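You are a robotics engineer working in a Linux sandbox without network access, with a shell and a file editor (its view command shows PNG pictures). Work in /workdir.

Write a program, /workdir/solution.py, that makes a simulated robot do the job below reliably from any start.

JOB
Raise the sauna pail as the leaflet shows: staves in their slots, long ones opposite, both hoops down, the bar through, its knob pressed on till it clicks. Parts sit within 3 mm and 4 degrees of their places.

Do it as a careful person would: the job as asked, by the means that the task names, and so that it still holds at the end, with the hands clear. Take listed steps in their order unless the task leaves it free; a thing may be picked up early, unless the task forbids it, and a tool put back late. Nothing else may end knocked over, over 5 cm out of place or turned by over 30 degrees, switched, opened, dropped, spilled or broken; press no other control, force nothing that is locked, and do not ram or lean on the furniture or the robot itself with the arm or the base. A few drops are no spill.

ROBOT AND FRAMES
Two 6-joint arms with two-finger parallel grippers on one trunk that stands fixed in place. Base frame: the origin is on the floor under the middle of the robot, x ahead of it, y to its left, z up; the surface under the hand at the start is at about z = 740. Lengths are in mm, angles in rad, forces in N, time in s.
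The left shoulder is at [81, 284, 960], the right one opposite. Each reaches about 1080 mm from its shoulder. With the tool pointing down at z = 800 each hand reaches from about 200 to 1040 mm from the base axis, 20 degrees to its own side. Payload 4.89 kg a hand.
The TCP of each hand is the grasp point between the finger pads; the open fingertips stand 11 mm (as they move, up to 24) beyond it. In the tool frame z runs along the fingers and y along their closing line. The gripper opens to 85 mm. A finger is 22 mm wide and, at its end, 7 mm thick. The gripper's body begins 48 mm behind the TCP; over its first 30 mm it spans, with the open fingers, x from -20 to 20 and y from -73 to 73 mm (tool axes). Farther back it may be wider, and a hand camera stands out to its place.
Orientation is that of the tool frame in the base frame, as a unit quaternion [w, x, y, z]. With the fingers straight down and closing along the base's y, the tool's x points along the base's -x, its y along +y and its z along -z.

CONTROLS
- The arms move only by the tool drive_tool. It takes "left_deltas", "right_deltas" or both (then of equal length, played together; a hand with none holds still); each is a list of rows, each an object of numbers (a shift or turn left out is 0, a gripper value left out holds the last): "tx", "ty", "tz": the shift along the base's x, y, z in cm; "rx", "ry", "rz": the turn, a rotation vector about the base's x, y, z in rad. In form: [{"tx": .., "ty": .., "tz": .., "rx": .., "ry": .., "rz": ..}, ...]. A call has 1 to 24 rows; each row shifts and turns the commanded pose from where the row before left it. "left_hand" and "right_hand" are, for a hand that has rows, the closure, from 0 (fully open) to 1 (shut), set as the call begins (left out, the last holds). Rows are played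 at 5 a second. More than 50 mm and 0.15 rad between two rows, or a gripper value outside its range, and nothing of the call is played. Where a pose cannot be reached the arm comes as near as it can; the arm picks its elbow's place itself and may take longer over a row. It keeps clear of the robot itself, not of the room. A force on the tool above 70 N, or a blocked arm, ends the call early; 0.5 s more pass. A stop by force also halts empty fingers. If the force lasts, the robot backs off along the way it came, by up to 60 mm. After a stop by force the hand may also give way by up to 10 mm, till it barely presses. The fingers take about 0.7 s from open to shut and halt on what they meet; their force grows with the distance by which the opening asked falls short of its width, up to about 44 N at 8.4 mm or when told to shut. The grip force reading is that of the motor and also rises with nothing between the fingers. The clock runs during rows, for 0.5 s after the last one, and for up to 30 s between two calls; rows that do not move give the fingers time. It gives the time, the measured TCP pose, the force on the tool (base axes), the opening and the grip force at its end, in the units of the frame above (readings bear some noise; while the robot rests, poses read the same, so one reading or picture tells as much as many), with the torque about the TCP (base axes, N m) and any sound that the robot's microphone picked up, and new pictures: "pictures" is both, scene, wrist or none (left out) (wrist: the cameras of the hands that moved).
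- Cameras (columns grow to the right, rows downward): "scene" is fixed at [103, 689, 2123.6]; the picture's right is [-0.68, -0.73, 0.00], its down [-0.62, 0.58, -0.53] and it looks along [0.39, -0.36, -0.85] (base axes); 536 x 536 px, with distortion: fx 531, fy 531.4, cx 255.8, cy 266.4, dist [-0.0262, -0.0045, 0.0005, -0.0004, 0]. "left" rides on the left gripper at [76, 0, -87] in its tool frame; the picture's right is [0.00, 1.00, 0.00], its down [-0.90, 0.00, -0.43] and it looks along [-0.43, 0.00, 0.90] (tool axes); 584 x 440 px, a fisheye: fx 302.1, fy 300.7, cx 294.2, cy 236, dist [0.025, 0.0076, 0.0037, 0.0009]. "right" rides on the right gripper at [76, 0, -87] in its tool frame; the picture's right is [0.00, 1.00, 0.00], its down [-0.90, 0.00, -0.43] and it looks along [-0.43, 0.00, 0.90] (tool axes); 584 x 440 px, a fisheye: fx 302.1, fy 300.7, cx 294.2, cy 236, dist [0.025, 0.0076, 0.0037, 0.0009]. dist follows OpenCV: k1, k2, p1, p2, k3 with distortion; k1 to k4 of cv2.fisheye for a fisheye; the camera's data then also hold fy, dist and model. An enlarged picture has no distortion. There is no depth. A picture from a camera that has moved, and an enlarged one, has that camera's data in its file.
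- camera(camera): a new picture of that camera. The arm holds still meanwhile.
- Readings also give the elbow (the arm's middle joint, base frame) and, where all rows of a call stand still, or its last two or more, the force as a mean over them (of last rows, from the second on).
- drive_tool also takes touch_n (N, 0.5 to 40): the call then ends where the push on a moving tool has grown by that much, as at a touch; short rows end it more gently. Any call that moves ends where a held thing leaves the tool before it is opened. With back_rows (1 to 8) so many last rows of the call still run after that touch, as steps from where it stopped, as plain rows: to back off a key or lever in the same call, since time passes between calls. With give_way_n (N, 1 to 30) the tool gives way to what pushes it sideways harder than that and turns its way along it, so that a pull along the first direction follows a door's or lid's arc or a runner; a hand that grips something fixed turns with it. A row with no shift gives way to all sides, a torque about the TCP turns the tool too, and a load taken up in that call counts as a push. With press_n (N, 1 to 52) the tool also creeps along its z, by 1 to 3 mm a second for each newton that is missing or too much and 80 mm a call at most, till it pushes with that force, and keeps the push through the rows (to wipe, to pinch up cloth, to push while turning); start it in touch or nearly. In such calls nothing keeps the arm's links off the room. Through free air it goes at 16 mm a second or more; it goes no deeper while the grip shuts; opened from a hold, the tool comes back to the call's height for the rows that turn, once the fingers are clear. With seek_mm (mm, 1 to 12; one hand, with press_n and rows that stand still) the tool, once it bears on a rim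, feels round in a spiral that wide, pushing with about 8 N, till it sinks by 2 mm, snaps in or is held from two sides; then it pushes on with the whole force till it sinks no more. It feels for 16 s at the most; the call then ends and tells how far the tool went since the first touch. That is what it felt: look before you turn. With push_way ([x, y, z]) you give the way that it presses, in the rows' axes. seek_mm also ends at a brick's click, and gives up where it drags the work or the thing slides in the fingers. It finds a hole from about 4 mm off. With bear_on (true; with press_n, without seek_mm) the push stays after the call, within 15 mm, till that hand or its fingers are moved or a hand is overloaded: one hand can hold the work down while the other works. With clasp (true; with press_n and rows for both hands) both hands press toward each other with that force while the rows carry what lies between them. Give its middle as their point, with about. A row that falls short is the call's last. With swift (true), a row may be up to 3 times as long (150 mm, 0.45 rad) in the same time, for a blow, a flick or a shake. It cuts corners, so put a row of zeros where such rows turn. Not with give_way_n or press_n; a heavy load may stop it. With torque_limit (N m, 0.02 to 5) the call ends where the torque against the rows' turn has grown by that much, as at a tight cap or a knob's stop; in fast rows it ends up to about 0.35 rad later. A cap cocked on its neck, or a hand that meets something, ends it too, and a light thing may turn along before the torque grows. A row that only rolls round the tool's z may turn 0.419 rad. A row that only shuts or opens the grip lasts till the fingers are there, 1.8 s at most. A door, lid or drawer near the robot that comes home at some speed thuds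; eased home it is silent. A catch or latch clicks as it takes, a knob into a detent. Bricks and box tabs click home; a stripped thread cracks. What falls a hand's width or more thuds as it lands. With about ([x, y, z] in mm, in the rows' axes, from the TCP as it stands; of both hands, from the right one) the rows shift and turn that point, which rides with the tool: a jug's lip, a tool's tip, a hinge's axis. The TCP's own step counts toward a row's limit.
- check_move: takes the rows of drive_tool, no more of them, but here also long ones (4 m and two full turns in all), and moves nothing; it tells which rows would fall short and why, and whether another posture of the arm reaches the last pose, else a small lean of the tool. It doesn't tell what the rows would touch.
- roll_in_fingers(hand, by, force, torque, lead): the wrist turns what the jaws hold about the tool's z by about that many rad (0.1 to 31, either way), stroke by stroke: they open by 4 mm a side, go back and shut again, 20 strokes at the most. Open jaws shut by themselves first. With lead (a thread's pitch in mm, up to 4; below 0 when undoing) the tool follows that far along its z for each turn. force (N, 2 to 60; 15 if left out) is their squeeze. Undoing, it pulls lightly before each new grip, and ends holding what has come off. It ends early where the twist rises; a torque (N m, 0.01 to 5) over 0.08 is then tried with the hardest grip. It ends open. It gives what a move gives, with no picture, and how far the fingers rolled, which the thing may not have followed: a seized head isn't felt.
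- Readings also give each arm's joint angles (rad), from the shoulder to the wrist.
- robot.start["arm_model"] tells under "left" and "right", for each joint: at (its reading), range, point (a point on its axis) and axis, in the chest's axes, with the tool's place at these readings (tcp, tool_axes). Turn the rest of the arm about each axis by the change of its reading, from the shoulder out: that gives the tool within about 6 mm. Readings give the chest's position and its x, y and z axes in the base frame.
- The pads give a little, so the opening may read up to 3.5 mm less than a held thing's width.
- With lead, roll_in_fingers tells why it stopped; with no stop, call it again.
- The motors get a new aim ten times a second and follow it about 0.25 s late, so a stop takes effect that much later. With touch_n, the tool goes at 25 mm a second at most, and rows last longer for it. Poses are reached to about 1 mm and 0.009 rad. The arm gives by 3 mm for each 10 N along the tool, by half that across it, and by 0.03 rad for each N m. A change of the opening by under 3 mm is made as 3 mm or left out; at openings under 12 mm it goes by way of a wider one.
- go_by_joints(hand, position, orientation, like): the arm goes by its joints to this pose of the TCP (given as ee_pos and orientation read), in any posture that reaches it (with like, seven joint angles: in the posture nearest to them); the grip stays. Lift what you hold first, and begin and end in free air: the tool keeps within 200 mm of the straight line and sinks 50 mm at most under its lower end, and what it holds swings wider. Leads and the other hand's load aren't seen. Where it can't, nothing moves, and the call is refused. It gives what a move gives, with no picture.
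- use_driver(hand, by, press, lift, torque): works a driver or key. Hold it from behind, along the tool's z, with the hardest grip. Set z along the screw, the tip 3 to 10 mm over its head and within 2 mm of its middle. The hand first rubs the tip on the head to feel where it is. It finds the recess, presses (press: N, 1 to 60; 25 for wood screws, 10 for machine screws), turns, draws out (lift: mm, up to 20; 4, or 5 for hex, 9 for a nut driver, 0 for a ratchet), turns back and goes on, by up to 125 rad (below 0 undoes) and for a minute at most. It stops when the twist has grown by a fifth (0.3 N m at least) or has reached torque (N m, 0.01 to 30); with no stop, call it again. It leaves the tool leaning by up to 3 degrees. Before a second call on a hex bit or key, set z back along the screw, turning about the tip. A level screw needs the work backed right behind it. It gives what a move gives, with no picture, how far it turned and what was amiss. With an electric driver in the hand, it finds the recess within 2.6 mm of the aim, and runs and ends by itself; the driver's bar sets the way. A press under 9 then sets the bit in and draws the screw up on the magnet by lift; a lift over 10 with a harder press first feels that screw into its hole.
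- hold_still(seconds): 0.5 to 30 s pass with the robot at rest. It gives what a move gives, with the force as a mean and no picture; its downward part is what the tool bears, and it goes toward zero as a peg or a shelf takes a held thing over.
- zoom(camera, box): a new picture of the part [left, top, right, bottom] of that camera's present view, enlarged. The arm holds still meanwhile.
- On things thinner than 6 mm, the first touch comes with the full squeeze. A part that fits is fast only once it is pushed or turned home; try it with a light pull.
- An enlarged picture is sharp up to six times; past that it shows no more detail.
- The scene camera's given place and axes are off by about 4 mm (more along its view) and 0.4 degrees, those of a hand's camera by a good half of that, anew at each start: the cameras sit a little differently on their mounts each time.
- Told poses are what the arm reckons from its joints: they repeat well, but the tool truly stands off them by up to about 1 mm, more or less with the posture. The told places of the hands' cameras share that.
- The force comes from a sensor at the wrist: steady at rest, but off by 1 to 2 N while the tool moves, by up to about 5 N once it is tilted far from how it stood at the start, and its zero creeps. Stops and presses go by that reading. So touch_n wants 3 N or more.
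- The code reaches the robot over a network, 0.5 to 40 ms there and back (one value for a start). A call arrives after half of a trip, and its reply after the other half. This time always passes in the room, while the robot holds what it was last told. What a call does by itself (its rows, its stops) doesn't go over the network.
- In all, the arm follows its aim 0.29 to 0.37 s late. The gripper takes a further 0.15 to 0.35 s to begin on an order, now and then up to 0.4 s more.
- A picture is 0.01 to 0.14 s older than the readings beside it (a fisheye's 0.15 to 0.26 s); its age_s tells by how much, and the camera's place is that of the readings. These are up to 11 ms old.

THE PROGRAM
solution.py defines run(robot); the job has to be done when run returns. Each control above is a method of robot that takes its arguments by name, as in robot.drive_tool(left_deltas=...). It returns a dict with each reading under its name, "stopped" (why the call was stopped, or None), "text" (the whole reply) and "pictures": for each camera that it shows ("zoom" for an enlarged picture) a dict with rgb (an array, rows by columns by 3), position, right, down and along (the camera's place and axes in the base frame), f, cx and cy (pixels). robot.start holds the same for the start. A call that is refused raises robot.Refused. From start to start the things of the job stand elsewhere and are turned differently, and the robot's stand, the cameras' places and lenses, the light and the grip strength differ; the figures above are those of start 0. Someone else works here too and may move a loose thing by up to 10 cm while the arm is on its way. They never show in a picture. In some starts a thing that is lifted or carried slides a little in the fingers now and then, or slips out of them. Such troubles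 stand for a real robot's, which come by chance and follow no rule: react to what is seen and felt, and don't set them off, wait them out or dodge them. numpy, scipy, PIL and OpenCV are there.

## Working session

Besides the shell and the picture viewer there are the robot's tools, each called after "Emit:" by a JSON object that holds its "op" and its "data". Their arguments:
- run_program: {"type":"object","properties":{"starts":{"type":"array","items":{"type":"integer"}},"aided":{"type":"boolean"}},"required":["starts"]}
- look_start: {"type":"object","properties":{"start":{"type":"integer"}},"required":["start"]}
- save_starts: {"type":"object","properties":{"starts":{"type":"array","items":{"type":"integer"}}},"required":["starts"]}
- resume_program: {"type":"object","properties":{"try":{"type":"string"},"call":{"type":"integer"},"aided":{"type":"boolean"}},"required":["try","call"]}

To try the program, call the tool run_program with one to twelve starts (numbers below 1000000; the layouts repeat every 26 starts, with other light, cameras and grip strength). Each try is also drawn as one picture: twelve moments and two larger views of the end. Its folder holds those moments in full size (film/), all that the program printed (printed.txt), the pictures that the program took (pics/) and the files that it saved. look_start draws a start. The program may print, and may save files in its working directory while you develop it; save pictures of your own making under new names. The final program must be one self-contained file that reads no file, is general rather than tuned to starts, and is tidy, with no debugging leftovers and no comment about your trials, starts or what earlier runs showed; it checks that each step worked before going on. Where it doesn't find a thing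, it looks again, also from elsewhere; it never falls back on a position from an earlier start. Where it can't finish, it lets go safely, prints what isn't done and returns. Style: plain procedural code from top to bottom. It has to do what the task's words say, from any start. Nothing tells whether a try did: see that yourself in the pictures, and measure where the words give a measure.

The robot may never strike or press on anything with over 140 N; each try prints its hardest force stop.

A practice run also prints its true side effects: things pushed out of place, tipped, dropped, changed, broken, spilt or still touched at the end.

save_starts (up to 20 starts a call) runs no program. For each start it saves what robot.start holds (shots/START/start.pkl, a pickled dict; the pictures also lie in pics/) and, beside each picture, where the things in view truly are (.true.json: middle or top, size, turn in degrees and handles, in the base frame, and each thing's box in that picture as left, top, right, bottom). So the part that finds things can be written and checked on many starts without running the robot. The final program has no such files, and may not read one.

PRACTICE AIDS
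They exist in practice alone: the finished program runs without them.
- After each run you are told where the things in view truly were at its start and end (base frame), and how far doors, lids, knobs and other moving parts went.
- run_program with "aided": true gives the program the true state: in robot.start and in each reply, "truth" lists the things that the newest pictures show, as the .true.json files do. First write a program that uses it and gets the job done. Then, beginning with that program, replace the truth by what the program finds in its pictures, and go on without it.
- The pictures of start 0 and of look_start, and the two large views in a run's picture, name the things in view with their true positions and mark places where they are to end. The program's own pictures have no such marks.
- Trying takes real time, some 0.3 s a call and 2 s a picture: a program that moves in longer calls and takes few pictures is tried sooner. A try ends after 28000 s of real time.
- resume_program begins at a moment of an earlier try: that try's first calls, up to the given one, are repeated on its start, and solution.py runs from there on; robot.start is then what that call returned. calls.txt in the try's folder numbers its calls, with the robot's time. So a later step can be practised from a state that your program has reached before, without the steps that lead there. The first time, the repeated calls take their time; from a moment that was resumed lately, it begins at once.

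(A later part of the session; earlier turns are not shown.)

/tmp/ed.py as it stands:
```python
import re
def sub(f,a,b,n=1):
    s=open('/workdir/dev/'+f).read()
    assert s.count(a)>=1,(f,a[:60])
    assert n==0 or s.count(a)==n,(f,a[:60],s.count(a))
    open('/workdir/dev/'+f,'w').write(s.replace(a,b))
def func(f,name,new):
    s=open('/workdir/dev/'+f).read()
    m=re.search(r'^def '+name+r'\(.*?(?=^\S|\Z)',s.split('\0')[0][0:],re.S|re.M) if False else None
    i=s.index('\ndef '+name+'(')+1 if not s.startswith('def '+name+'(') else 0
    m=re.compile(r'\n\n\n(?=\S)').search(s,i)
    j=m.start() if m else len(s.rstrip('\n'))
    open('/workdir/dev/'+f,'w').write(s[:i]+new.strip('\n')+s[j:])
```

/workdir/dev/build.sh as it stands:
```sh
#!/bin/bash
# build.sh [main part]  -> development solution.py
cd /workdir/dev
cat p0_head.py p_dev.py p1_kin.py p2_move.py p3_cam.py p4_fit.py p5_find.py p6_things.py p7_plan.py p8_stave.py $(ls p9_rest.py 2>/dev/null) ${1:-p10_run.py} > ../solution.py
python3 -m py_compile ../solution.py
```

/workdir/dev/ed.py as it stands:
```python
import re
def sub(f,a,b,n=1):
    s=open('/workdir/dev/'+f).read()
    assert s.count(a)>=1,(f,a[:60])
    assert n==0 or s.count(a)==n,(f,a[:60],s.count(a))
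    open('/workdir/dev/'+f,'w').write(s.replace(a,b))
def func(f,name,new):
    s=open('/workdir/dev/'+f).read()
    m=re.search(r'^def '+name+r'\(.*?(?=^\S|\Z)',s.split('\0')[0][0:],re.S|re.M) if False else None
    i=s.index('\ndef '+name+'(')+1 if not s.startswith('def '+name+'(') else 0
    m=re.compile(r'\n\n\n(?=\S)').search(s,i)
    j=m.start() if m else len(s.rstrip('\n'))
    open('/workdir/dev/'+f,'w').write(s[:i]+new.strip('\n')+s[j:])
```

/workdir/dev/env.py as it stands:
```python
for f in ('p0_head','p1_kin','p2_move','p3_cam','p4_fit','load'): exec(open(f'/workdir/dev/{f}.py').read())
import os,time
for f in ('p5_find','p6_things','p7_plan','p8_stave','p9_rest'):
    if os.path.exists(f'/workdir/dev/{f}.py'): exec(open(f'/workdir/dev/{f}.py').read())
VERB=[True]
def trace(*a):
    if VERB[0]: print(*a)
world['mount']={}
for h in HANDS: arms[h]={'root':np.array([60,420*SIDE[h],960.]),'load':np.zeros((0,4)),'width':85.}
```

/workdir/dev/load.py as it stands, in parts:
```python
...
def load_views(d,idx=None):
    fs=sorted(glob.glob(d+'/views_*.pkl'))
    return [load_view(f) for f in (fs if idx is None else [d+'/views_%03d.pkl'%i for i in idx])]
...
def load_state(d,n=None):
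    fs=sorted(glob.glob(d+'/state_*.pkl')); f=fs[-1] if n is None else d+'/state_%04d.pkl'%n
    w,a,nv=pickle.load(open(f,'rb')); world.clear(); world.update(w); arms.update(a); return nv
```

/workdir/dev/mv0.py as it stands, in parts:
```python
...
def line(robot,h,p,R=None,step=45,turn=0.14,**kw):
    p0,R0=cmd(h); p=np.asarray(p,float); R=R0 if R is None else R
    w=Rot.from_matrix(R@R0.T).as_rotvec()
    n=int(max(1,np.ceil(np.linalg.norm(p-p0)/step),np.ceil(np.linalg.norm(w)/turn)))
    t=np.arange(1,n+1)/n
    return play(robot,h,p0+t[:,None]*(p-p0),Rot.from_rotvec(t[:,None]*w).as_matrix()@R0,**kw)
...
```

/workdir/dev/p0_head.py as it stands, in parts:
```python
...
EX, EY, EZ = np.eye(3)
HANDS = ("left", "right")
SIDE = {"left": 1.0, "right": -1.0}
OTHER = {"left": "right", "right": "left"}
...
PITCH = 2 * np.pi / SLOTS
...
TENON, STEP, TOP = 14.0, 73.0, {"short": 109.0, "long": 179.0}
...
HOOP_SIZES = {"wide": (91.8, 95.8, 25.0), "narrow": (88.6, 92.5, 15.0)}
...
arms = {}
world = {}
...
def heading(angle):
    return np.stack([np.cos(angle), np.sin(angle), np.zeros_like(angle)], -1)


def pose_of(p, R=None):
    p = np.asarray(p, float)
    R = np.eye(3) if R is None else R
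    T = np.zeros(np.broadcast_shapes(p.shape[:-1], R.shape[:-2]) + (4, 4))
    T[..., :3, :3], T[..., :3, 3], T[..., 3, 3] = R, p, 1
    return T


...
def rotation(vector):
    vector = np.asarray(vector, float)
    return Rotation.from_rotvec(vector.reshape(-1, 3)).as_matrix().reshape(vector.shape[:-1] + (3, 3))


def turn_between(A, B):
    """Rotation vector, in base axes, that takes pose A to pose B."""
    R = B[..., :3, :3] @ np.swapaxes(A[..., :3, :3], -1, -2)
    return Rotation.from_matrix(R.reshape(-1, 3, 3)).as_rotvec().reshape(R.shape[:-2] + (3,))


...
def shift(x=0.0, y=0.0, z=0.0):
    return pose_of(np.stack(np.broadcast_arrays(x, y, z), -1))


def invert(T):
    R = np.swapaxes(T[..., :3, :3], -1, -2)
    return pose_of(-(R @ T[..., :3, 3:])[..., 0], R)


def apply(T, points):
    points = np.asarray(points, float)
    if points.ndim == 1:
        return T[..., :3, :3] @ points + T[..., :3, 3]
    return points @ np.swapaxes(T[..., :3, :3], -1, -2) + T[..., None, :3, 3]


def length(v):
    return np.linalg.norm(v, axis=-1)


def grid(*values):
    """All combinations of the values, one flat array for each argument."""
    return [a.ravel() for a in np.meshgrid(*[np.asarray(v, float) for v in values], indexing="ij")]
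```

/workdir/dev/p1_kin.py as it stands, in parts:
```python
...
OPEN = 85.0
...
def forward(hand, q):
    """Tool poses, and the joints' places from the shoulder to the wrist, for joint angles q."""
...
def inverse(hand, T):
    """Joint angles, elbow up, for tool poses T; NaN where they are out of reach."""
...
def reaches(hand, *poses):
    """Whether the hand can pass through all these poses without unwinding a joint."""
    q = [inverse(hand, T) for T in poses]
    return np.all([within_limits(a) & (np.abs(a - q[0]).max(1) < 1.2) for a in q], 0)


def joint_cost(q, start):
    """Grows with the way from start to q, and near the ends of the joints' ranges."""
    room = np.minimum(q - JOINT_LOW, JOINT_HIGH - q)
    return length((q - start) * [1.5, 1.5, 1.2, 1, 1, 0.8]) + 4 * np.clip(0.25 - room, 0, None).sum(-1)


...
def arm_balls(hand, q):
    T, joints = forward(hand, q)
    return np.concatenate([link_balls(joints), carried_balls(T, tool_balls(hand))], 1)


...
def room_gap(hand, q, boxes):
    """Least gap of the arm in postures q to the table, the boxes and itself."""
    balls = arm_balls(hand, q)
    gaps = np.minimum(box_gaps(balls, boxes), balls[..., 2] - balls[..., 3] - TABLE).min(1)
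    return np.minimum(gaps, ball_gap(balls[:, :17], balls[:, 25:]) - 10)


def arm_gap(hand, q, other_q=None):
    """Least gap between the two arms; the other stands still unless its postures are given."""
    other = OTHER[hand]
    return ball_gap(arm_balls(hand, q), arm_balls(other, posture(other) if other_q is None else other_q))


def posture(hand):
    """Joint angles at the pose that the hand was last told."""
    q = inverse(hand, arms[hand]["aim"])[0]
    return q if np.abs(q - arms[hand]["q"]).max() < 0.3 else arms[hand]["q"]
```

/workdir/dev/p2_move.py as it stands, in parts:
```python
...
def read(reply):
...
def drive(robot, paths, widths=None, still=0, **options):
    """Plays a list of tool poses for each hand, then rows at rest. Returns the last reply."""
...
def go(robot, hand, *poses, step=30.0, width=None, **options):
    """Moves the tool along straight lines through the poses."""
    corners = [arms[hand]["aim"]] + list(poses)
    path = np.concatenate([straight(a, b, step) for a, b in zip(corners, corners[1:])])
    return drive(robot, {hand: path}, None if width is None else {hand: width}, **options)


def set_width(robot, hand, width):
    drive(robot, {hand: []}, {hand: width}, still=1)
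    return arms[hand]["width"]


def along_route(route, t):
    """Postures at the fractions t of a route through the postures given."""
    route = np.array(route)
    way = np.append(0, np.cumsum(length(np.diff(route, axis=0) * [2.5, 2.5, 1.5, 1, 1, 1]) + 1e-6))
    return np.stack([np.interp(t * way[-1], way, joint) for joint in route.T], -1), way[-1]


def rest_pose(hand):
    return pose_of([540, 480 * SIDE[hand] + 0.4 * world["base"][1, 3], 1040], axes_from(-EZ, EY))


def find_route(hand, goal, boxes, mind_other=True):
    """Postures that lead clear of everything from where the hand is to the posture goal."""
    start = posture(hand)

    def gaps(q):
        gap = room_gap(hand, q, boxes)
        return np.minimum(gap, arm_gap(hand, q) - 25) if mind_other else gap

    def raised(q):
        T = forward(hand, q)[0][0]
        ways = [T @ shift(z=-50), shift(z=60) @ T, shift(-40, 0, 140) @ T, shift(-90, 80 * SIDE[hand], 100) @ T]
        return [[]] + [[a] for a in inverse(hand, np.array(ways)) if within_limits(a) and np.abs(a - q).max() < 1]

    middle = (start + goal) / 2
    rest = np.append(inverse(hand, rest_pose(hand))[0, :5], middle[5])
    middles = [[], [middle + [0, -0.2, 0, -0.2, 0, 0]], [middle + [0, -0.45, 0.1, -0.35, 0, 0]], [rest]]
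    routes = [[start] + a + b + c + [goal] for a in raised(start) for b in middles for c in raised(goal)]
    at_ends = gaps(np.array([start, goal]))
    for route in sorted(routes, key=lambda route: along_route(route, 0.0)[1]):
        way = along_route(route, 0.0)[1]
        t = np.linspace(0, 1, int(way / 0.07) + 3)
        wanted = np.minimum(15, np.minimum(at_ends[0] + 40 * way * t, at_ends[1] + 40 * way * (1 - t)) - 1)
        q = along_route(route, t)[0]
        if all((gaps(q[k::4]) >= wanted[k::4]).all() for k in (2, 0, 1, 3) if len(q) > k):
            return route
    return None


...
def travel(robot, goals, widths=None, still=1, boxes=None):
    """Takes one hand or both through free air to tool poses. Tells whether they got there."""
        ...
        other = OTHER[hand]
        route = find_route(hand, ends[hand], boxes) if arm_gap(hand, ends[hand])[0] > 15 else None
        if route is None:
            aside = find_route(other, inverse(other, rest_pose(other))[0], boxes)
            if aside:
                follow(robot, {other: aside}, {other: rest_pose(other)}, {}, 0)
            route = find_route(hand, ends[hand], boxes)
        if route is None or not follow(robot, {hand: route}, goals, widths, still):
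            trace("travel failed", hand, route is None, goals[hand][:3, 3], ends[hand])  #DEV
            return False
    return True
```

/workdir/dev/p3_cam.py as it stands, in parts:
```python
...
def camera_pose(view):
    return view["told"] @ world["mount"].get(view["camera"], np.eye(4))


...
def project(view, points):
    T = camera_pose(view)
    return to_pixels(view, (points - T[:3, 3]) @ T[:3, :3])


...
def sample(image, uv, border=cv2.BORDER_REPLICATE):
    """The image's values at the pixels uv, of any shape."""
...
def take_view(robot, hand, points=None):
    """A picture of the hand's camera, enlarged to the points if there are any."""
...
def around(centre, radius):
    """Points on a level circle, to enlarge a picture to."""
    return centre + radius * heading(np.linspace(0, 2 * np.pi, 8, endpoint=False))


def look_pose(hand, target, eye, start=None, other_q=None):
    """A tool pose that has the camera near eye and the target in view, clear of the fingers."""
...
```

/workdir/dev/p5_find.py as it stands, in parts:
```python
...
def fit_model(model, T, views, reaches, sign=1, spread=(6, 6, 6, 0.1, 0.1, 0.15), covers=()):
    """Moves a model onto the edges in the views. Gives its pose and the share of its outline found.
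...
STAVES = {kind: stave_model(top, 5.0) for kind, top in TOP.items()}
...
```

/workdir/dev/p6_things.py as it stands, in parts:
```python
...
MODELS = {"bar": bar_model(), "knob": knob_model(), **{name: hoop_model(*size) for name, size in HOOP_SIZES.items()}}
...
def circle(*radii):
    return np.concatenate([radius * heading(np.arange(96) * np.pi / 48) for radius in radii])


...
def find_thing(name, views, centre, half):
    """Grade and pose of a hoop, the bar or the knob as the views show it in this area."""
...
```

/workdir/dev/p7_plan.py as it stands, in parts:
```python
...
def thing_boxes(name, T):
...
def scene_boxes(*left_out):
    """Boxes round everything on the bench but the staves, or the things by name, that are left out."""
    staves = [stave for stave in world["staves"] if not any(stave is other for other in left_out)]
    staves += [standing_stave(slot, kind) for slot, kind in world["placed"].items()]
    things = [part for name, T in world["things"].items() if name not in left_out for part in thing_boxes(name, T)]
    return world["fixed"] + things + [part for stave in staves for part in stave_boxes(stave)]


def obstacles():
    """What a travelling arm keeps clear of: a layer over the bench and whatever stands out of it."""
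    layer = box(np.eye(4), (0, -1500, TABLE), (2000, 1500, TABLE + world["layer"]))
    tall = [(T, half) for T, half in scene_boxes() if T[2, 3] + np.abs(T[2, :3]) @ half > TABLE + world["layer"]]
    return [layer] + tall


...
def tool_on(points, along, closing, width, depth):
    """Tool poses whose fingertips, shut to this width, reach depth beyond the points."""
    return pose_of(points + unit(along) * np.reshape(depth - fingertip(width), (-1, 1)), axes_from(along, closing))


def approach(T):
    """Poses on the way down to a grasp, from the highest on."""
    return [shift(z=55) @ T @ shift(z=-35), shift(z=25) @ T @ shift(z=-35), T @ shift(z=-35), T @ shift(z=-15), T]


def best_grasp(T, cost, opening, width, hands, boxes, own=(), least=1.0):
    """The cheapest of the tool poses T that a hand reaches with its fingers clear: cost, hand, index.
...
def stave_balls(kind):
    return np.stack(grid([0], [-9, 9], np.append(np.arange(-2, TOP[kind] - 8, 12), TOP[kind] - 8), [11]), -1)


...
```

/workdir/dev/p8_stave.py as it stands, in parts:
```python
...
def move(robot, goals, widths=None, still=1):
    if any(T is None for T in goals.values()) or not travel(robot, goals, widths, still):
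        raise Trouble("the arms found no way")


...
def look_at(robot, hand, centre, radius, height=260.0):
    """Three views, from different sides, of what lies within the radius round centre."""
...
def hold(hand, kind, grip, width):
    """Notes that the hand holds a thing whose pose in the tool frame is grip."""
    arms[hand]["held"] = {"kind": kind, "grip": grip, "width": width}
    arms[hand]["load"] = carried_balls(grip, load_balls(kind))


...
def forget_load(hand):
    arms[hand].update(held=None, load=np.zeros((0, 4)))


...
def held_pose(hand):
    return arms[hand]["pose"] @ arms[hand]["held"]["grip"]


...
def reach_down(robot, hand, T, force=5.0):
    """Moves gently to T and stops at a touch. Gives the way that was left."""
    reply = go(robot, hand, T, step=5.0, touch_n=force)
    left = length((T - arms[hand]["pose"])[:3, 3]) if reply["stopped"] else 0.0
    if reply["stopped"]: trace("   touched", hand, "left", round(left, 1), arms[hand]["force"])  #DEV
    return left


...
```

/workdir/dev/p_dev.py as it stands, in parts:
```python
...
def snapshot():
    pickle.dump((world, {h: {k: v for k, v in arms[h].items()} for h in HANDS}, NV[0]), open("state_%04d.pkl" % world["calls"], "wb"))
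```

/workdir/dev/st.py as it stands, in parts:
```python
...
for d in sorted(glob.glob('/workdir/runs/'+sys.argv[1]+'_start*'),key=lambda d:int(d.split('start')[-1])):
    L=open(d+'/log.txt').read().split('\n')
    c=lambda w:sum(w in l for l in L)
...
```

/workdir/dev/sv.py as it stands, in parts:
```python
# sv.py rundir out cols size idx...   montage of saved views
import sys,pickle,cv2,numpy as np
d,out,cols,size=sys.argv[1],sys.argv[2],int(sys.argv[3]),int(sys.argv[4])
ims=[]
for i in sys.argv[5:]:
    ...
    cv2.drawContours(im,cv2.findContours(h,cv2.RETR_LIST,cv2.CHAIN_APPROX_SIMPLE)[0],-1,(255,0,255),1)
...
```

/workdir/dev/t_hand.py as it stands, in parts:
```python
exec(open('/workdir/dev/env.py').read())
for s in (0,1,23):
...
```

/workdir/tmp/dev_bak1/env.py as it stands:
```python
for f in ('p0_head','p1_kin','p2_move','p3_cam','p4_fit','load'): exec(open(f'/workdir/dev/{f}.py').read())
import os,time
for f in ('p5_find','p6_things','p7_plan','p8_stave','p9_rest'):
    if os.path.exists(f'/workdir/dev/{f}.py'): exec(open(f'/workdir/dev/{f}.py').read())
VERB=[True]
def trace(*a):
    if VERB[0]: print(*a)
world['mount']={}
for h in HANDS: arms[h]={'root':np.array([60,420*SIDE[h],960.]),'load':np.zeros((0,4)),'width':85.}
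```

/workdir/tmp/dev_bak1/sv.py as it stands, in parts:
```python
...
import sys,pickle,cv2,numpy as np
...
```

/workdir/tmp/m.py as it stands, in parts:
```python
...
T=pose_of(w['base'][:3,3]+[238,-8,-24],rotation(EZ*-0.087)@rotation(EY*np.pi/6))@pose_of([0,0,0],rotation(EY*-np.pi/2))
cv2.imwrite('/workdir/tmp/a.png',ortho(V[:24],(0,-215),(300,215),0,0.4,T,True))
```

```bash
cd /workdir/dev; cat > /tmp/t.py <<'E'
exec(open('/workdir/dev/env.py').read())
ims=[]
for s in (19,23,2,9):
    d=f'/workdir/runs/012_start{s}'
    load_state(d)
    L=[l for l in open(d+'/log.txt') if '] held' in l and 'long' in l]
    for l in L:
        w=l[18:].split(); 
        if w[2]==w[3]: continue
        n=int(w[5]); V=load_views(d,[n,n+1]); h=w[2]
        T=V[0]['arms'][h]['pose']@V[0]['held'][h]['grip']
        T,g=fit_model(STAVES['long'],T,V,(5,3,1.8,1),0.5)
        v=V[1]; e=apply(invert(T),camera_pose(v)[:3,3])
        x=3.5 if e[0]>0 else -7
        P=np.stack(np.meshgrid([x],np.arange(-20,20,.2),np.arange(182,135,-.2),indexing='ij'),-1)[0].transpose(1,0,2)
        im=sample(v['rgb'],project(v,apply(T,P.reshape(-1,3)).reshape(P.shape)))[:,:,::-1].copy()
        for z in range(140,181,5): cv2.line(im,(0,int((182-z)*5)),(12,int((182-z)*5)),(255,255,0)); cv2.putText(im,str(z),(14,int((182-z)*5)+4),0,.35,(255,255,0))
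        cv2.circle(im,(100,int((182-159)*5)),int(7.5*5),(0,255,0),1)
        ims.append(im); print(s,n,round(g,2),e)
cv2.imwrite('/workdir/tmp/a.png',np.hstack(ims[:7]))
E
python3 /tmp/t.py
cat > resume_head.py <<'E'
def resume_state(robot, path):
    w, a, nv = pickle.load(open(path, "rb")); world.update(w); arms.update(a)
    for hand in HANDS: arms[hand]["aim"] = arms[hand]["aim"]
    read(robot.start)


E
cat resume_head.py > e8.py; cat >> e8.py <<'E'
def wall_grasps(name):
    inner, outer, height = HOOP_SIZES[name]
    angle, side = grid(np.arange(32) * np.pi / 16, [1, -1])
    return tool_on((inner + outer) / 2 * heading(angle) + height * EZ, -EZ + 0 * heading(angle), side[:, None] * heading(angle), 4, 11)

def load_balls(kind):
    if kind in HOOP_SIZES:
        return np.hstack([circle(93)[::4] + 10 * EZ, np.full((24, 1), 16)])
    return stave_balls(kind)

def peek(robot, hand, target, eye, radius):
    T = look_pose(hand, target, eye, other_q=posture(OTHER[hand]))
    if T is not None and travel(robot, {hand: T}, {hand: OPEN}, still=2):
        return take_view(robot, hand, np.vstack([around(target + radius / 2 * EZ, radius), around(target - radius / 2 * EZ, radius)]))

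def set_hoop(robot, name):
    base = world["base"][:3, 3]
    centre = world["things"][name][:3, 3]
    hand = "left" if centre[1] > 0 else "right"; other = OTHER[hand]
    views = look_at(robot, hand, centre, 125)
    grade, H = find_thing(name, views, centre, 130)
    world["things"][name] = H
    T = H @ wall_grasps(name)
    cost, hand, k = best_grasp(T, np.zeros(len(T)), 26, 4, {hand: 0}, scene_boxes(name), thing_boxes(name, H))
    T = T[k]
    move(robot, {hand: approach(T)[0], other: rest_pose(other)}, {hand: 26})
    go(robot, hand, *approach(T)[1:3]); reach_down(robot, hand, T)
    trace("shut", set_width(robot, hand, 0), arms[hand]["force"])
    hold(hand, name, invert(arms[hand]["pose"]) @ H, 4.0); del world["things"][name]
    go(robot, hand, shift(z=20) @ arms[hand]["aim"], step=7.0); go(robot, hand, shift(z=55) @ arms[hand]["aim"], step=20.0, still=3)
    trace("lifted", arms[hand]["width"], arms[hand]["force"], arms[hand]["moment"])
    grip = arms[hand]["held"]["grip"]; at = invert(grip)[:3, 3]
    turns = np.pi + np.array([0, -1, 1, -2, 2]) * PITCH - np.arctan2(at[1], at[0])
    P = pose_of(world["bases"][hand][:3, 3] + 205 * EZ, rotation(turns[:, None] * EZ))
    G = P @ invert(grip); q = inverse(hand, G)
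    k = np.where(reaches(hand, G, shift(z=-110) @ G), joint_cost(q, posture(hand)) + np.arange(5) * 0.2, np.inf).argmin()
    P, G = P[k], G[k]
    W = look_pose(other, base + 150 * EZ, base + [-40, 260 * SIDE[other], 380], other_q=q[k])
    move(robot, {hand: G, other: W}, {other: OPEN}, still=2)
    views = [take_view(robot, h, np.vstack([around(P[:3, 3], 110), around(base + 80 * EZ, 100)])) for h in (hand, other)]
    views[1]["told"] = pose_of((world["bases"][hand] - world["bases"][other])[:3, 3]) @ views[1]["told"]
    F, grade = fit_model(MODELS[name], held_pose(hand), views, (6, 3, 1.8, 1.2), 0, (6, 6, 6, 0.05, 0.05, 0.001))
    d = invert(held_pose(hand)) @ F
    trace("hoop in hand", views[0]["n"], grade, d[:3, 3], np.degrees(turn_between(np.eye(4), d)))
    hold(hand, name, invert(arms[hand]["pose"]) @ F, 4.0); grasp = invert(arms[hand]["held"]["grip"])
    go(robot, hand, P @ grasp, still=2)
    snapshot()
    low = TOP["short"] + 2 + 11 - HOOP_SIZES[name][2]
    for z in (180, 170, 160, 140, 120, 110, low):
        left = reach_down(robot, hand, shift(z=z - 205) @ P @ grasp, 4.0)
        trace("down", z, left, held_pose(hand)[:3, 3] - base, arms[hand]["force"], arms[hand]["moment"], arms[hand]["width"], world["calls"])
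        if left: break
    take_view(robot, other, np.vstack([around(base + 130 * EZ, 110), around(base, 110)]))
    snapshot()
    forget_load(hand); set_width(robot, hand, 20); drive(robot, {hand: []}, still=4)
    go(robot, hand, shift(z=90) @ arms[hand]["aim"])
    take_view(robot, other, np.vstack([around(base + 130 * EZ, 110), around(base, 110)]))
    move(robot, {h: rest_pose(h) for h in HANDS})
    for h in HANDS: peek(robot, h, base + 60 * EZ, base + [-230, 130 * SIDE[h], 170], 105); move(robot, {h: rest_pose(h)})
    snapshot()

def run(robot):
    resume_state(robot, "/workdir/runs/012_start19/state_0792.pkl")
    base = world["base"][:3, 3]
    move(robot, {h: rest_pose(h) for h in HANDS})
    peek(robot, "left", base + [-60, 60, 80], base + [-190, -20, 110], 30)
    move(robot, {h: rest_pose(h) for h in HANDS})
    set_hoop(robot, "wide")
E
cat > /tmp/e.py <<'E'
exec(open('/workdir/dev/ed.py').read())
sub('p2_move.py','''    for route in sorted(routes, key=lambda route: along_route(route, 0.0)[1]):
        way = along_route(route, 0.0)[1]
        t = np.linspace(0, 1, int(way / 0.07) + 3)
        wanted = np.minimum(15, np.minimum(at_ends[0] + 40 * way * t, at_ends[1] + 40 * way * (1 - t)) - 1)
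''','''    routes.sort(key=lambda route: along_route(route, 0.0)[1])
    for (most, rise), route in itertools.product(((15, 40), (10, 4)), routes):
        way = along_route(route, 0.0)[1]
        t = np.linspace(0, 1, int(way / 0.07) + 3)
        wanted = np.minimum(most, np.minimum(at_ends[0] + rise * way * t, at_ends[1] + rise * way * (1 - t)) - 1)
''')
sub('p2_move.py','''            trace("travel failed", hand, route is None, goals[hand][:3, 3], ends[hand])  #DEV
''','''            trace("travel failed", hand, route is None, goals[hand][:3, 3], ends[hand], world["calls"]); world["goals"] = goals; snapshot()  #DEV
''')
E
python3 /tmp/e.py; ./build.sh e8.py; tail -3 ../runs/012_start19/calls.txt | cut -c1-200
```

```text
790 1146.6 s drive_tool
791 1148.0 s drive_tool
792 1148.9 s drive_toolTraceback (most recent call last):
  File "/tmp/t.py", line 10, in <module>
    n=int(w[5]); V=load_views(d,[n,n+1]); h=w[2]
ValueError: invalid literal for int() with base 10: 'long'
```

View /workdir/tmp/a.png

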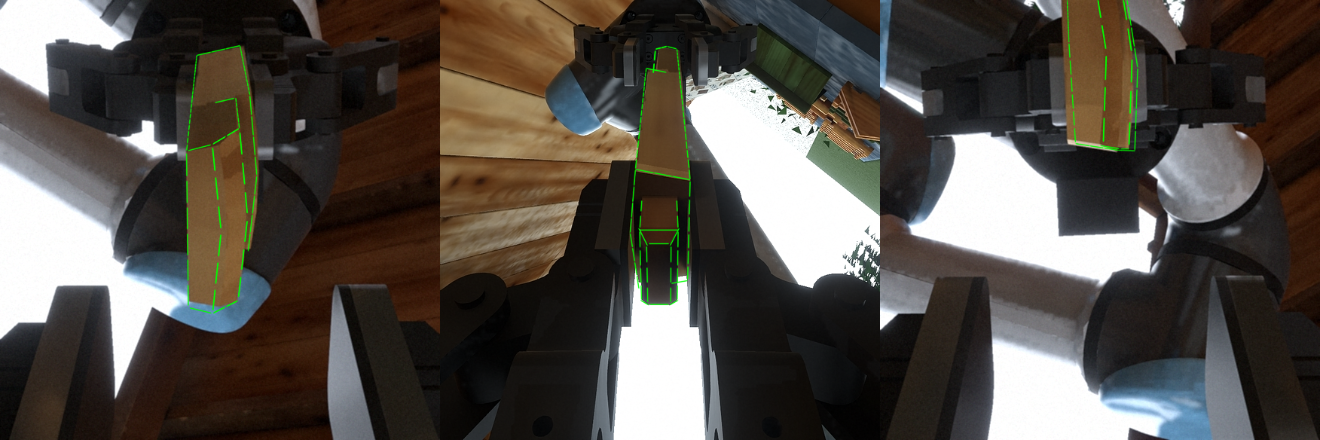

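```bash
cd /workdir/dev; sed -i "s/w=l\[18:\].split();/w=l[l.index(']'):].split();/" /tmp/t.py; python3 /tmp/t.py
```

```text
19 45 0.79 [107.07  -1.74 192.44]
19 61 0.75 [-103.79   -1.43  150.16]
23 45 0.65 [-109.72   -2.26  143.41]
23 57 0.75 [ 95.38  -9.2  151.25]
2 45 0.8 [-104.38    0.17   -0.75]
2 53 0.79 [-97.52  -0.57 118.8 ]
9 41 0.58 [-120.47    0.5   123.91]
9 43 0.64 [116.92  31.38 124.86]
9 55 0.82 [-101.6     2.67  161.85]
```

View /workdir/tmp/a.png

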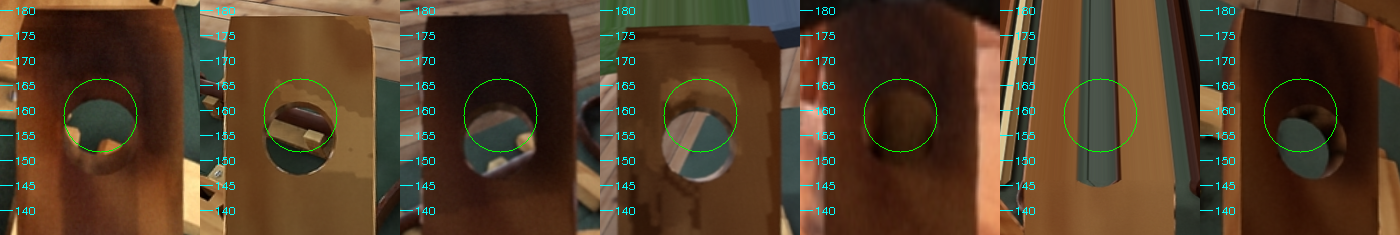

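Emit:
{"op": "resume_program", "data": {"try": "012_start19", "call": 792}}

```text
start 19: the program ran to its end; ended at 1206 s after 39 calls; force stops 0; side effects: none; picture: runs/013_start19/film.png
truly, at the start (base frame, mm): long stave middle [932.0, -402.0, 747.0], turned 153.0 degrees; short stave middle [856.0, -104.0, 752.0], turned 180.0 degrees; short stave middle [893.0, -492.0, 760.0], turned 167.0 degrees; short stave middle [874.0, -217.0, 747.0], turned -170.0 degrees; short stave middle [639.0, -530.0, 747.0], turned -69.0 degrees; short stave middle [869.0, -449.0, 747.0], turned -175.0 degrees; short stave middle [806.0, -595.0, 747.0], turned -112.0 degrees; short stave middle [735.0, -237.0, 747.0], turned -72.0 degrees; long stave middle [669.0, 338.0, 747.0], turned -57.0 degrees; short stave middle [615.0, 54.0, 747.0], turned -108.0 degrees; short stave middle [920.0, 390.0, 754.0], turned 20.0 degrees; short stave middle [622.0, 140.0, 764.0], turned -73.0 degrees; short stave middle [804.0, 6.0, 759.0], turned 51.0 degrees; short stave middle [847.0, 371.0, 747.0], turned 122.0 degrees; short stave middle [673.0, 427.0, 747.0], turned -118.0 degrees; short stave middle [702.0, 81.0, 747.0], turned 171.0 degrees
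truly, at the end (base frame, mm): long stave middle [711.0, -184.0, 845.0], turned -89.0 degrees; short stave middle [742.0, -22.0, 810.0], turned 68.0 degrees; short stave middle [678.0, -178.0, 810.0], turned -111.0 degrees; short stave middle [769.0, -41.0, 810.0], turned 44.0 degrees; short stave middle [651.0, -41.0, 810.0], turned 135.0 degrees; short stave middle [627.0, -101.0, 810.0], turned 179.0 degrees; short stave middle [633.0, -68.0, 810.0], turned 158.0 degrees; short stave middle [794.0, -100.0, 810.0], turned 0.0 degrees; long stave middle [710.0, -16.0, 845.0], turned 91.0 degrees; short stave middle [788.0, -68.0, 810.0], turned 22.0 degrees; short stave middle [633.0, -133.0, 810.0], turned -158.0 degrees; short stave middle [743.0, -178.0, 810.0], turned -67.0 degrees; short stave middle [651.0, -160.0, 810.0], turned -134.0 degrees; short stave middle [678.0, -23.0, 810.0], turned 113.0 degrees; short stave middle [788.0, -132.0, 810.0], turned -22.0 degrees; short stave middle [770.0, -159.0, 810.0], turned -45.0 degrees
```

```bash
cd /workdir; cut -c1-220 runs/013_start19/log.txt; ls runs/013_start19 | tr '\n' ' '; python3 dev/sv.py runs/013_start19 tmp/a.png 4 380 1 5 6 7 8 9 10
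```

```text
[1156.2| 984|   1]    TEXT ['stops so far: 1', "stopped in row 9 (left hand): the arm was blocked (arm near the robot's body); the commanded pose is now the measured one"] {'swift': True, 'left_hand': 0.0}
[1156.2| 984|   1] travel failed left False [605.93 -48.94 903.28] [0.82 0.83 1.6  2.98 2.64 1.29] 795
[1158.5| 986|   1]    TEXT ['stops so far: 1'] {'swift': True}
[1160.5| 987|   1]    TEXT ['stops so far: 1'] {'swift': True, 'left_hand': 0.0}
[1162.3| 989|   1]    TEXT ['stops so far: 1'] {'swift': True, 'left_hand': 0.0}
[1164.3| 991|   1]    TEXT ['stops so far: 1'] {'swift': True, 'left_hand': 0.0}
[1164.3| 992|   1] thing wide 0.91 (array([582.42, 253.24, 740.81]), array([-0.,  0.,  1.])) [0.91 0.  ]
[1166.2| 993|   1]    TEXT ['stops so far: 1'] {'swift': True, 'left_hand': 0.6941176470588235}
[1167.3| 994|   1]    TEXT ['stops so far: 1'] {}
[1169.5| 995|   1]    TEXT ['stops so far: 1'] {'touch_n': 5.0}
[1171.0| 996|   1]    TEXT ['stops so far: 1'] {'left_hand': 1.0}
[1171.0| 996|   1] shut 4.9 [0.4 0.  0.6]
[1172.3| 998|   1]    TEXT ['stops so far: 1'] {}
[1174.2|1000|   1]    TEXT ['stops so far: 1'] {}
[1174.2|1000|   1] lifted 4.9 [ 0.2  0.4 -1. ] [ 0.01  0.01 -0.02]
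[1177.8|1004|   1]    TEXT ['stops so far: 1'] {'swift': True, 'right_hand': 0.0}
[1177.8|1006|   1] hoop in hand 4 0.8296009156805587 [ 1.26  4.31 -1.3 ] [ 0.52 -0.29 -0.  ]
[1179.2|1007|   1]    TEXT ['stops so far: 1'] {}
[1181.0|1009|   1]    TEXT ['stops so far: 1'] {'touch_n': 4.0}
[1181.0|1009|   1] down 180 0.0 [  0.52   2.84 179.77] [ 0.   0.2 -0.1] [ 0.    0.03 -0.01] 4.9 813
[1182.1|1010|   1]    TEXT ['stops so far: 1'] {'touch_n': 4.0}
[1182.1|1010|   1] down 170 0.0 [  0.52   2.94 169.77] [-0.2  0.7  0. ] [-0.06  0.01 -0.02] 4.9 814
[1183.2|1011|   1]    TEXT ['stops so far: 1'] {'touch_n': 4.0}
[1183.2|1011|   1] down 160 0.0 [  0.42   2.94 159.17] [0.2 0.5 0.3] [-0.05  0.08 -0.02] 4.9 815
[1184.7|1012|   1]    TEXT ['stops so far: 1'] {'touch_n': 4.0}
[1184.7|1012|   1] down 140 0.0 [  0.42   3.14 140.07] [0.  0.4 0. ] [-0.02  0.03 -0.02] 4.9 816
[1186.2|1014|   1]    TEXT ['stops so far: 1'] {'touch_n': 4.0}
[1186.2|1014|   1] down 120 0.0 [  0.52   2.64 119.67] [ 0.2  0.3 -0.2] [-0.01  0.06  0.  ] 4.9 817
[1187.3|1015|   1]    TEXT ['stops so far: 1'] {'touch_n': 4.0}
[1187.3|1015|   1] down 110 0.0 [  0.62   2.74 109.77] [ 0.3  0.2 -0.1] [ 0.    0.09 -0.02] 4.9 818
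[1188.7|1016|   1]    TEXT ['stops so far: 1'] {'touch_n': 4.0}
[1188.7|1016|   1] down 97.0 0.0 [ 0.32  3.14 96.57] [ 0.2 -0.1  0.4] [ 0.04  0.07 -0.01] 4.9 819
[1190.1|1019|   2]    TEXT ['stops so far: 1'] {'left_hand': 0.7647058823529411}
[1191.6|1021|   2]    TEXT ['stops so far: 1'] {}
[1192.9|1021|   2]    TEXT ['stops so far: 1'] {}
[1195.5|1024|   2]    TEXT ['stops so far: 1'] {'swift': True}
[1198.3|1026|   2]    TEXT ['stops so far: 1'] {'swift': True, 'left_hand': 0.0}
[1200.9|1028|   2]    TEXT ['stops so far: 1'] {'swift': True}
[1203.6|1030|   2]    TEXT ['stops so far: 1'] {'swift': True, 'right_hand': 0.0}
[1206.3|1032|   2]    TEXT ['stops so far: 1'] {'swift': True}
calls.txt film film.png log.txt pics printed.txt solution.py state_0795.pkl state_0812.pkl state_0820.pkl state_0831.pkl views_001.pkl views_002.pkl views_003.pkl views_004.pkl views_005.pkl views_006.pkl views_007.pkl views_008.pkl views_009.pkl Traceback (most recent call last):
  File "/workdir/dev/sv.py", line 6, in <module>
    v=pickle.load(open(f'{d}/views_{int(i):03d}.pkl','rb')); im=cv2.imdecode(v['rgb'],1)[:,:,::-1].copy(); h=cv2.imdecode(v['hidden'],0) if 'hidden' in v else (cv2.imdecode(v['arms at'],0)<255).astype(np.uint8)
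                  ~~~~^^^^^^^^^^^^^^^^^^^^^^^^^^^^^^^^^^^^
FileNotFoundError: [Errno 2] No such file or directory: 'runs/013_start19/views_010.pkl'
```

View /workdir/tmp/a.png

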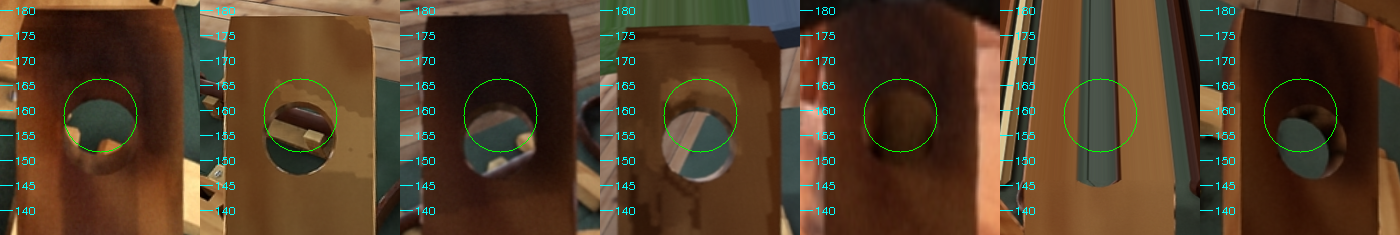

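```bash
cd /workdir; python3 dev/sv.py runs/013_start19 tmp/b.png 3 480 4 5 6 7 8 9
```

```text
(no output)
```

View /workdir/tmp/b.png

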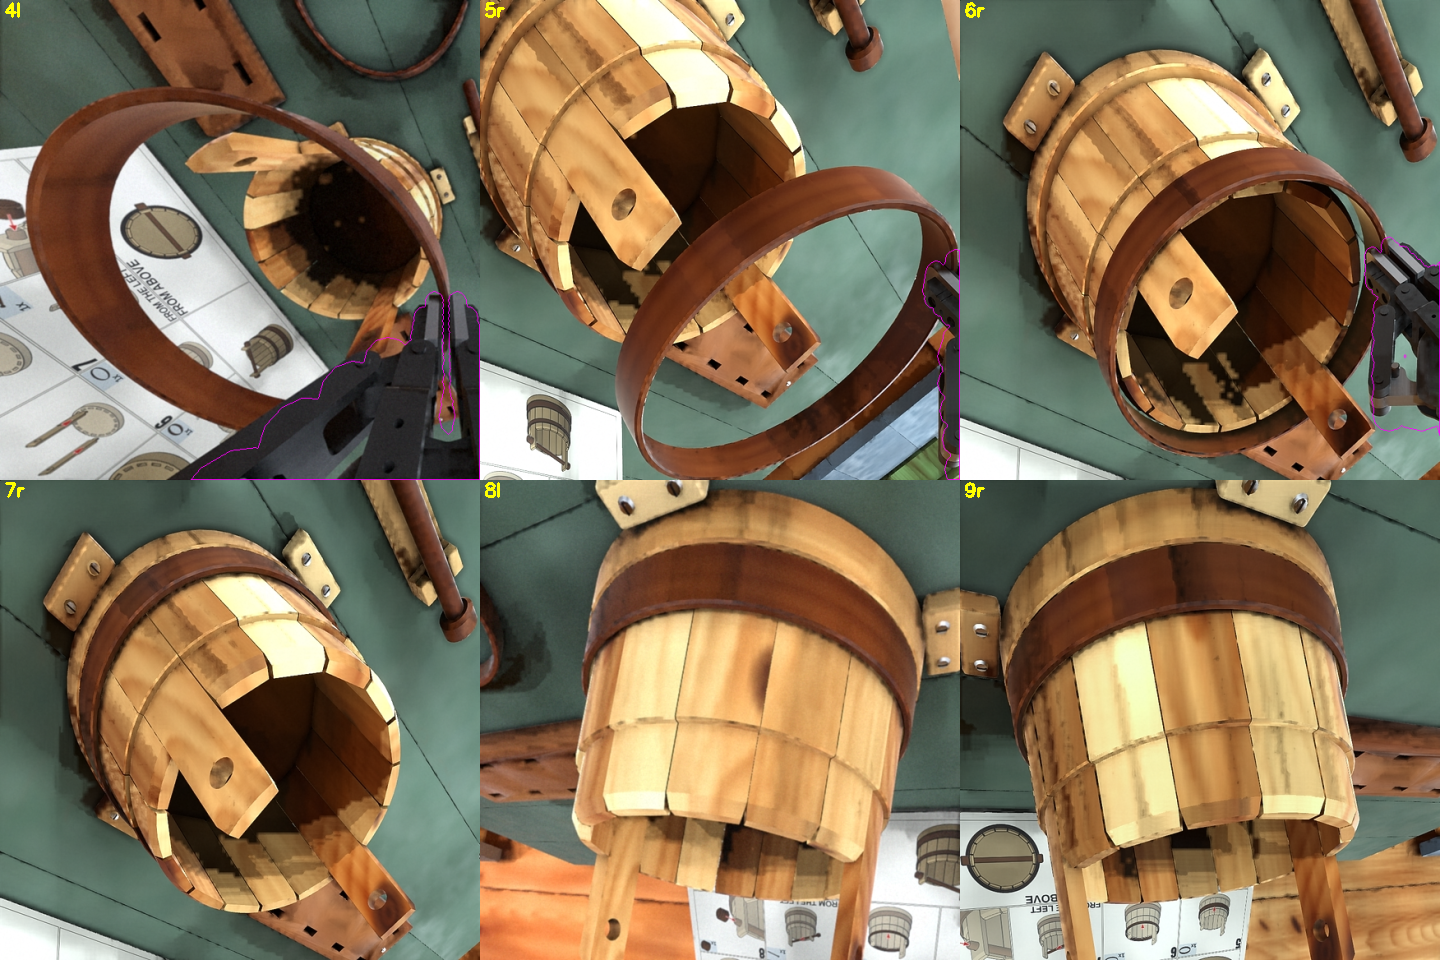

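```bash
cd /workdir/dev; cat > /tmp/t.py <<'E'
exec(open('/workdir/dev/env.py').read())
load_state('/workdir/runs/013_start19',795)
for h in HANDS: print(h,arms[h]['pose'][:3,3],arms[h]['pose'][:3,2],arms[h]['q'],room_gap(h,arms[h]['q'],obstacles()),arms[h]['force'])
print(arm_gap('left',arms['left']['q']))
for q in (arms['left']['q'],inverse('left',world['goals']['left'])[0]):
    print(q,np.array(forward('left',q)[1])[:,0])
    b=arm_balls('left',q)[0]; d=length(b[:17,None,:3]-b[None,25:,:3])-b[:17,None,3]-b[None,25:,3]; print(d.min())
# all postures used so far
Q=[]
for f in glob.glob('/workdir/runs/01[0-2]_start*/views_*.pkl'):
    v=pickle.load(open(f,'rb'))
    for h in HANDS: Q.append(v['arms'][h]['q'])
Q=np.array(Q); print(len(Q),Q.min(0),Q.max(0)); print(np.percentile(Q,[1,99],axis=0)); print(Q[np.argsort(-Q[:,0])[:5]]); print(Q[np.argsort(-Q[:,4])[::3][:6]])
E
python3 /tmp/t.py; head -5 ../runs/013_start19/calls.txt; ls ../runs/013_start19/film; python3 -c "
import pickle;s=pickle.load(open('/workdir/shots/0/start.pkl','rb'));m=s['arm_model']['left'];print(m['range'])"
```

```text
left [662.1  43.4 929.9] [ 0.67  0.47 -0.57] [0.63 0.67 1.65 2.75 2.45 1.05] [6.05] [-1.2 -0.1  0.3]
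right [ 538.4 -522.1 1040.4] [ 0. -0. -1.] [-0.48 -0.02  1.85  1.84  1.57 -0.48] [30.] [-0.5 -0.1  0.5]
[298.22]
[0.63 0.67 1.65 2.75 2.45 1.05] [[ -21.3   308.39  960.  ]
 [ 192.49  152.51 1292.6 ]
 [ 269.67  258.37 1292.6 ]
 [ 502.03   88.95 1026.2 ]
 [ 427.21  -13.67 1026.2 ]
 [ 500.45  -67.08 1068.43]]
102.15033894958853
[0.82 0.83 1.6  2.98 2.64 1.29] [[ -40.69  325.53  960.  ]
 [ 173.07   97.48 1247.97]
 [ 268.65  187.06 1247.97]
 [ 443.96    0.03  951.41]
 [ 351.3   -86.82  951.41]
 [ 409.68 -149.11 1003.49]]
84.89889691478123
2846 [-0.9  -0.2   0.23  0.03  0.38 -2.95] [0.85 1.33 2.57 4.46 2.37 2.81]
[[-0.72 -0.12  0.31  0.39  0.51 -2.72]
 [ 0.68  1.14  2.34  3.77  2.    2.75]]
[[ 0.85  0.47  1.89  3.34  2.1  -1.02]
 [ 0.85  0.47  1.89  3.34  2.1  -1.02]
 [ 0.83  0.94  1.48  3.65  1.74 -1.54]
 [ 0.83  0.94  1.48  3.65  1.74 -1.54]
 [ 0.82  0.5   1.9   3.26  2.37 -1.08]]
[[ 0.82  0.5   1.9   3.26  2.37 -1.08]
 [ 0.8   0.26  2.17  3.25  2.33 -0.67]
 [ 0.68  0.81  1.62  3.51  2.23 -2.44]
 [ 0.68  0.81  1.62  3.51  2.23 -2.44]
 [ 0.46  1.13  0.49  1.65  2.08 -2.34]
 [ 0.45  1.05  0.59  1.53  2.   -1.89]]
1 3.8 s drive_tool
2 3.9 s zoom
3 7.0 s drive_tool
4 7.1 s zoom
5 9.7 s drive_tool
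00_0s.png
01_38s.png
02_112s.png
03_157s.png
04_222s.png
05_309s.png
06_380s.png
07_521s.png
08_720s.png
09_889s.png
10_1041s.png
11_1206s.png
[[-2.96706, 2.96706], [-1.65806, 1.95477], [0.0, 0.0], [0.03491, 2.86234], [-1.15192, 4.76475], [-2.96706, 2.96706], [-3.05433, 3.05433]]
```

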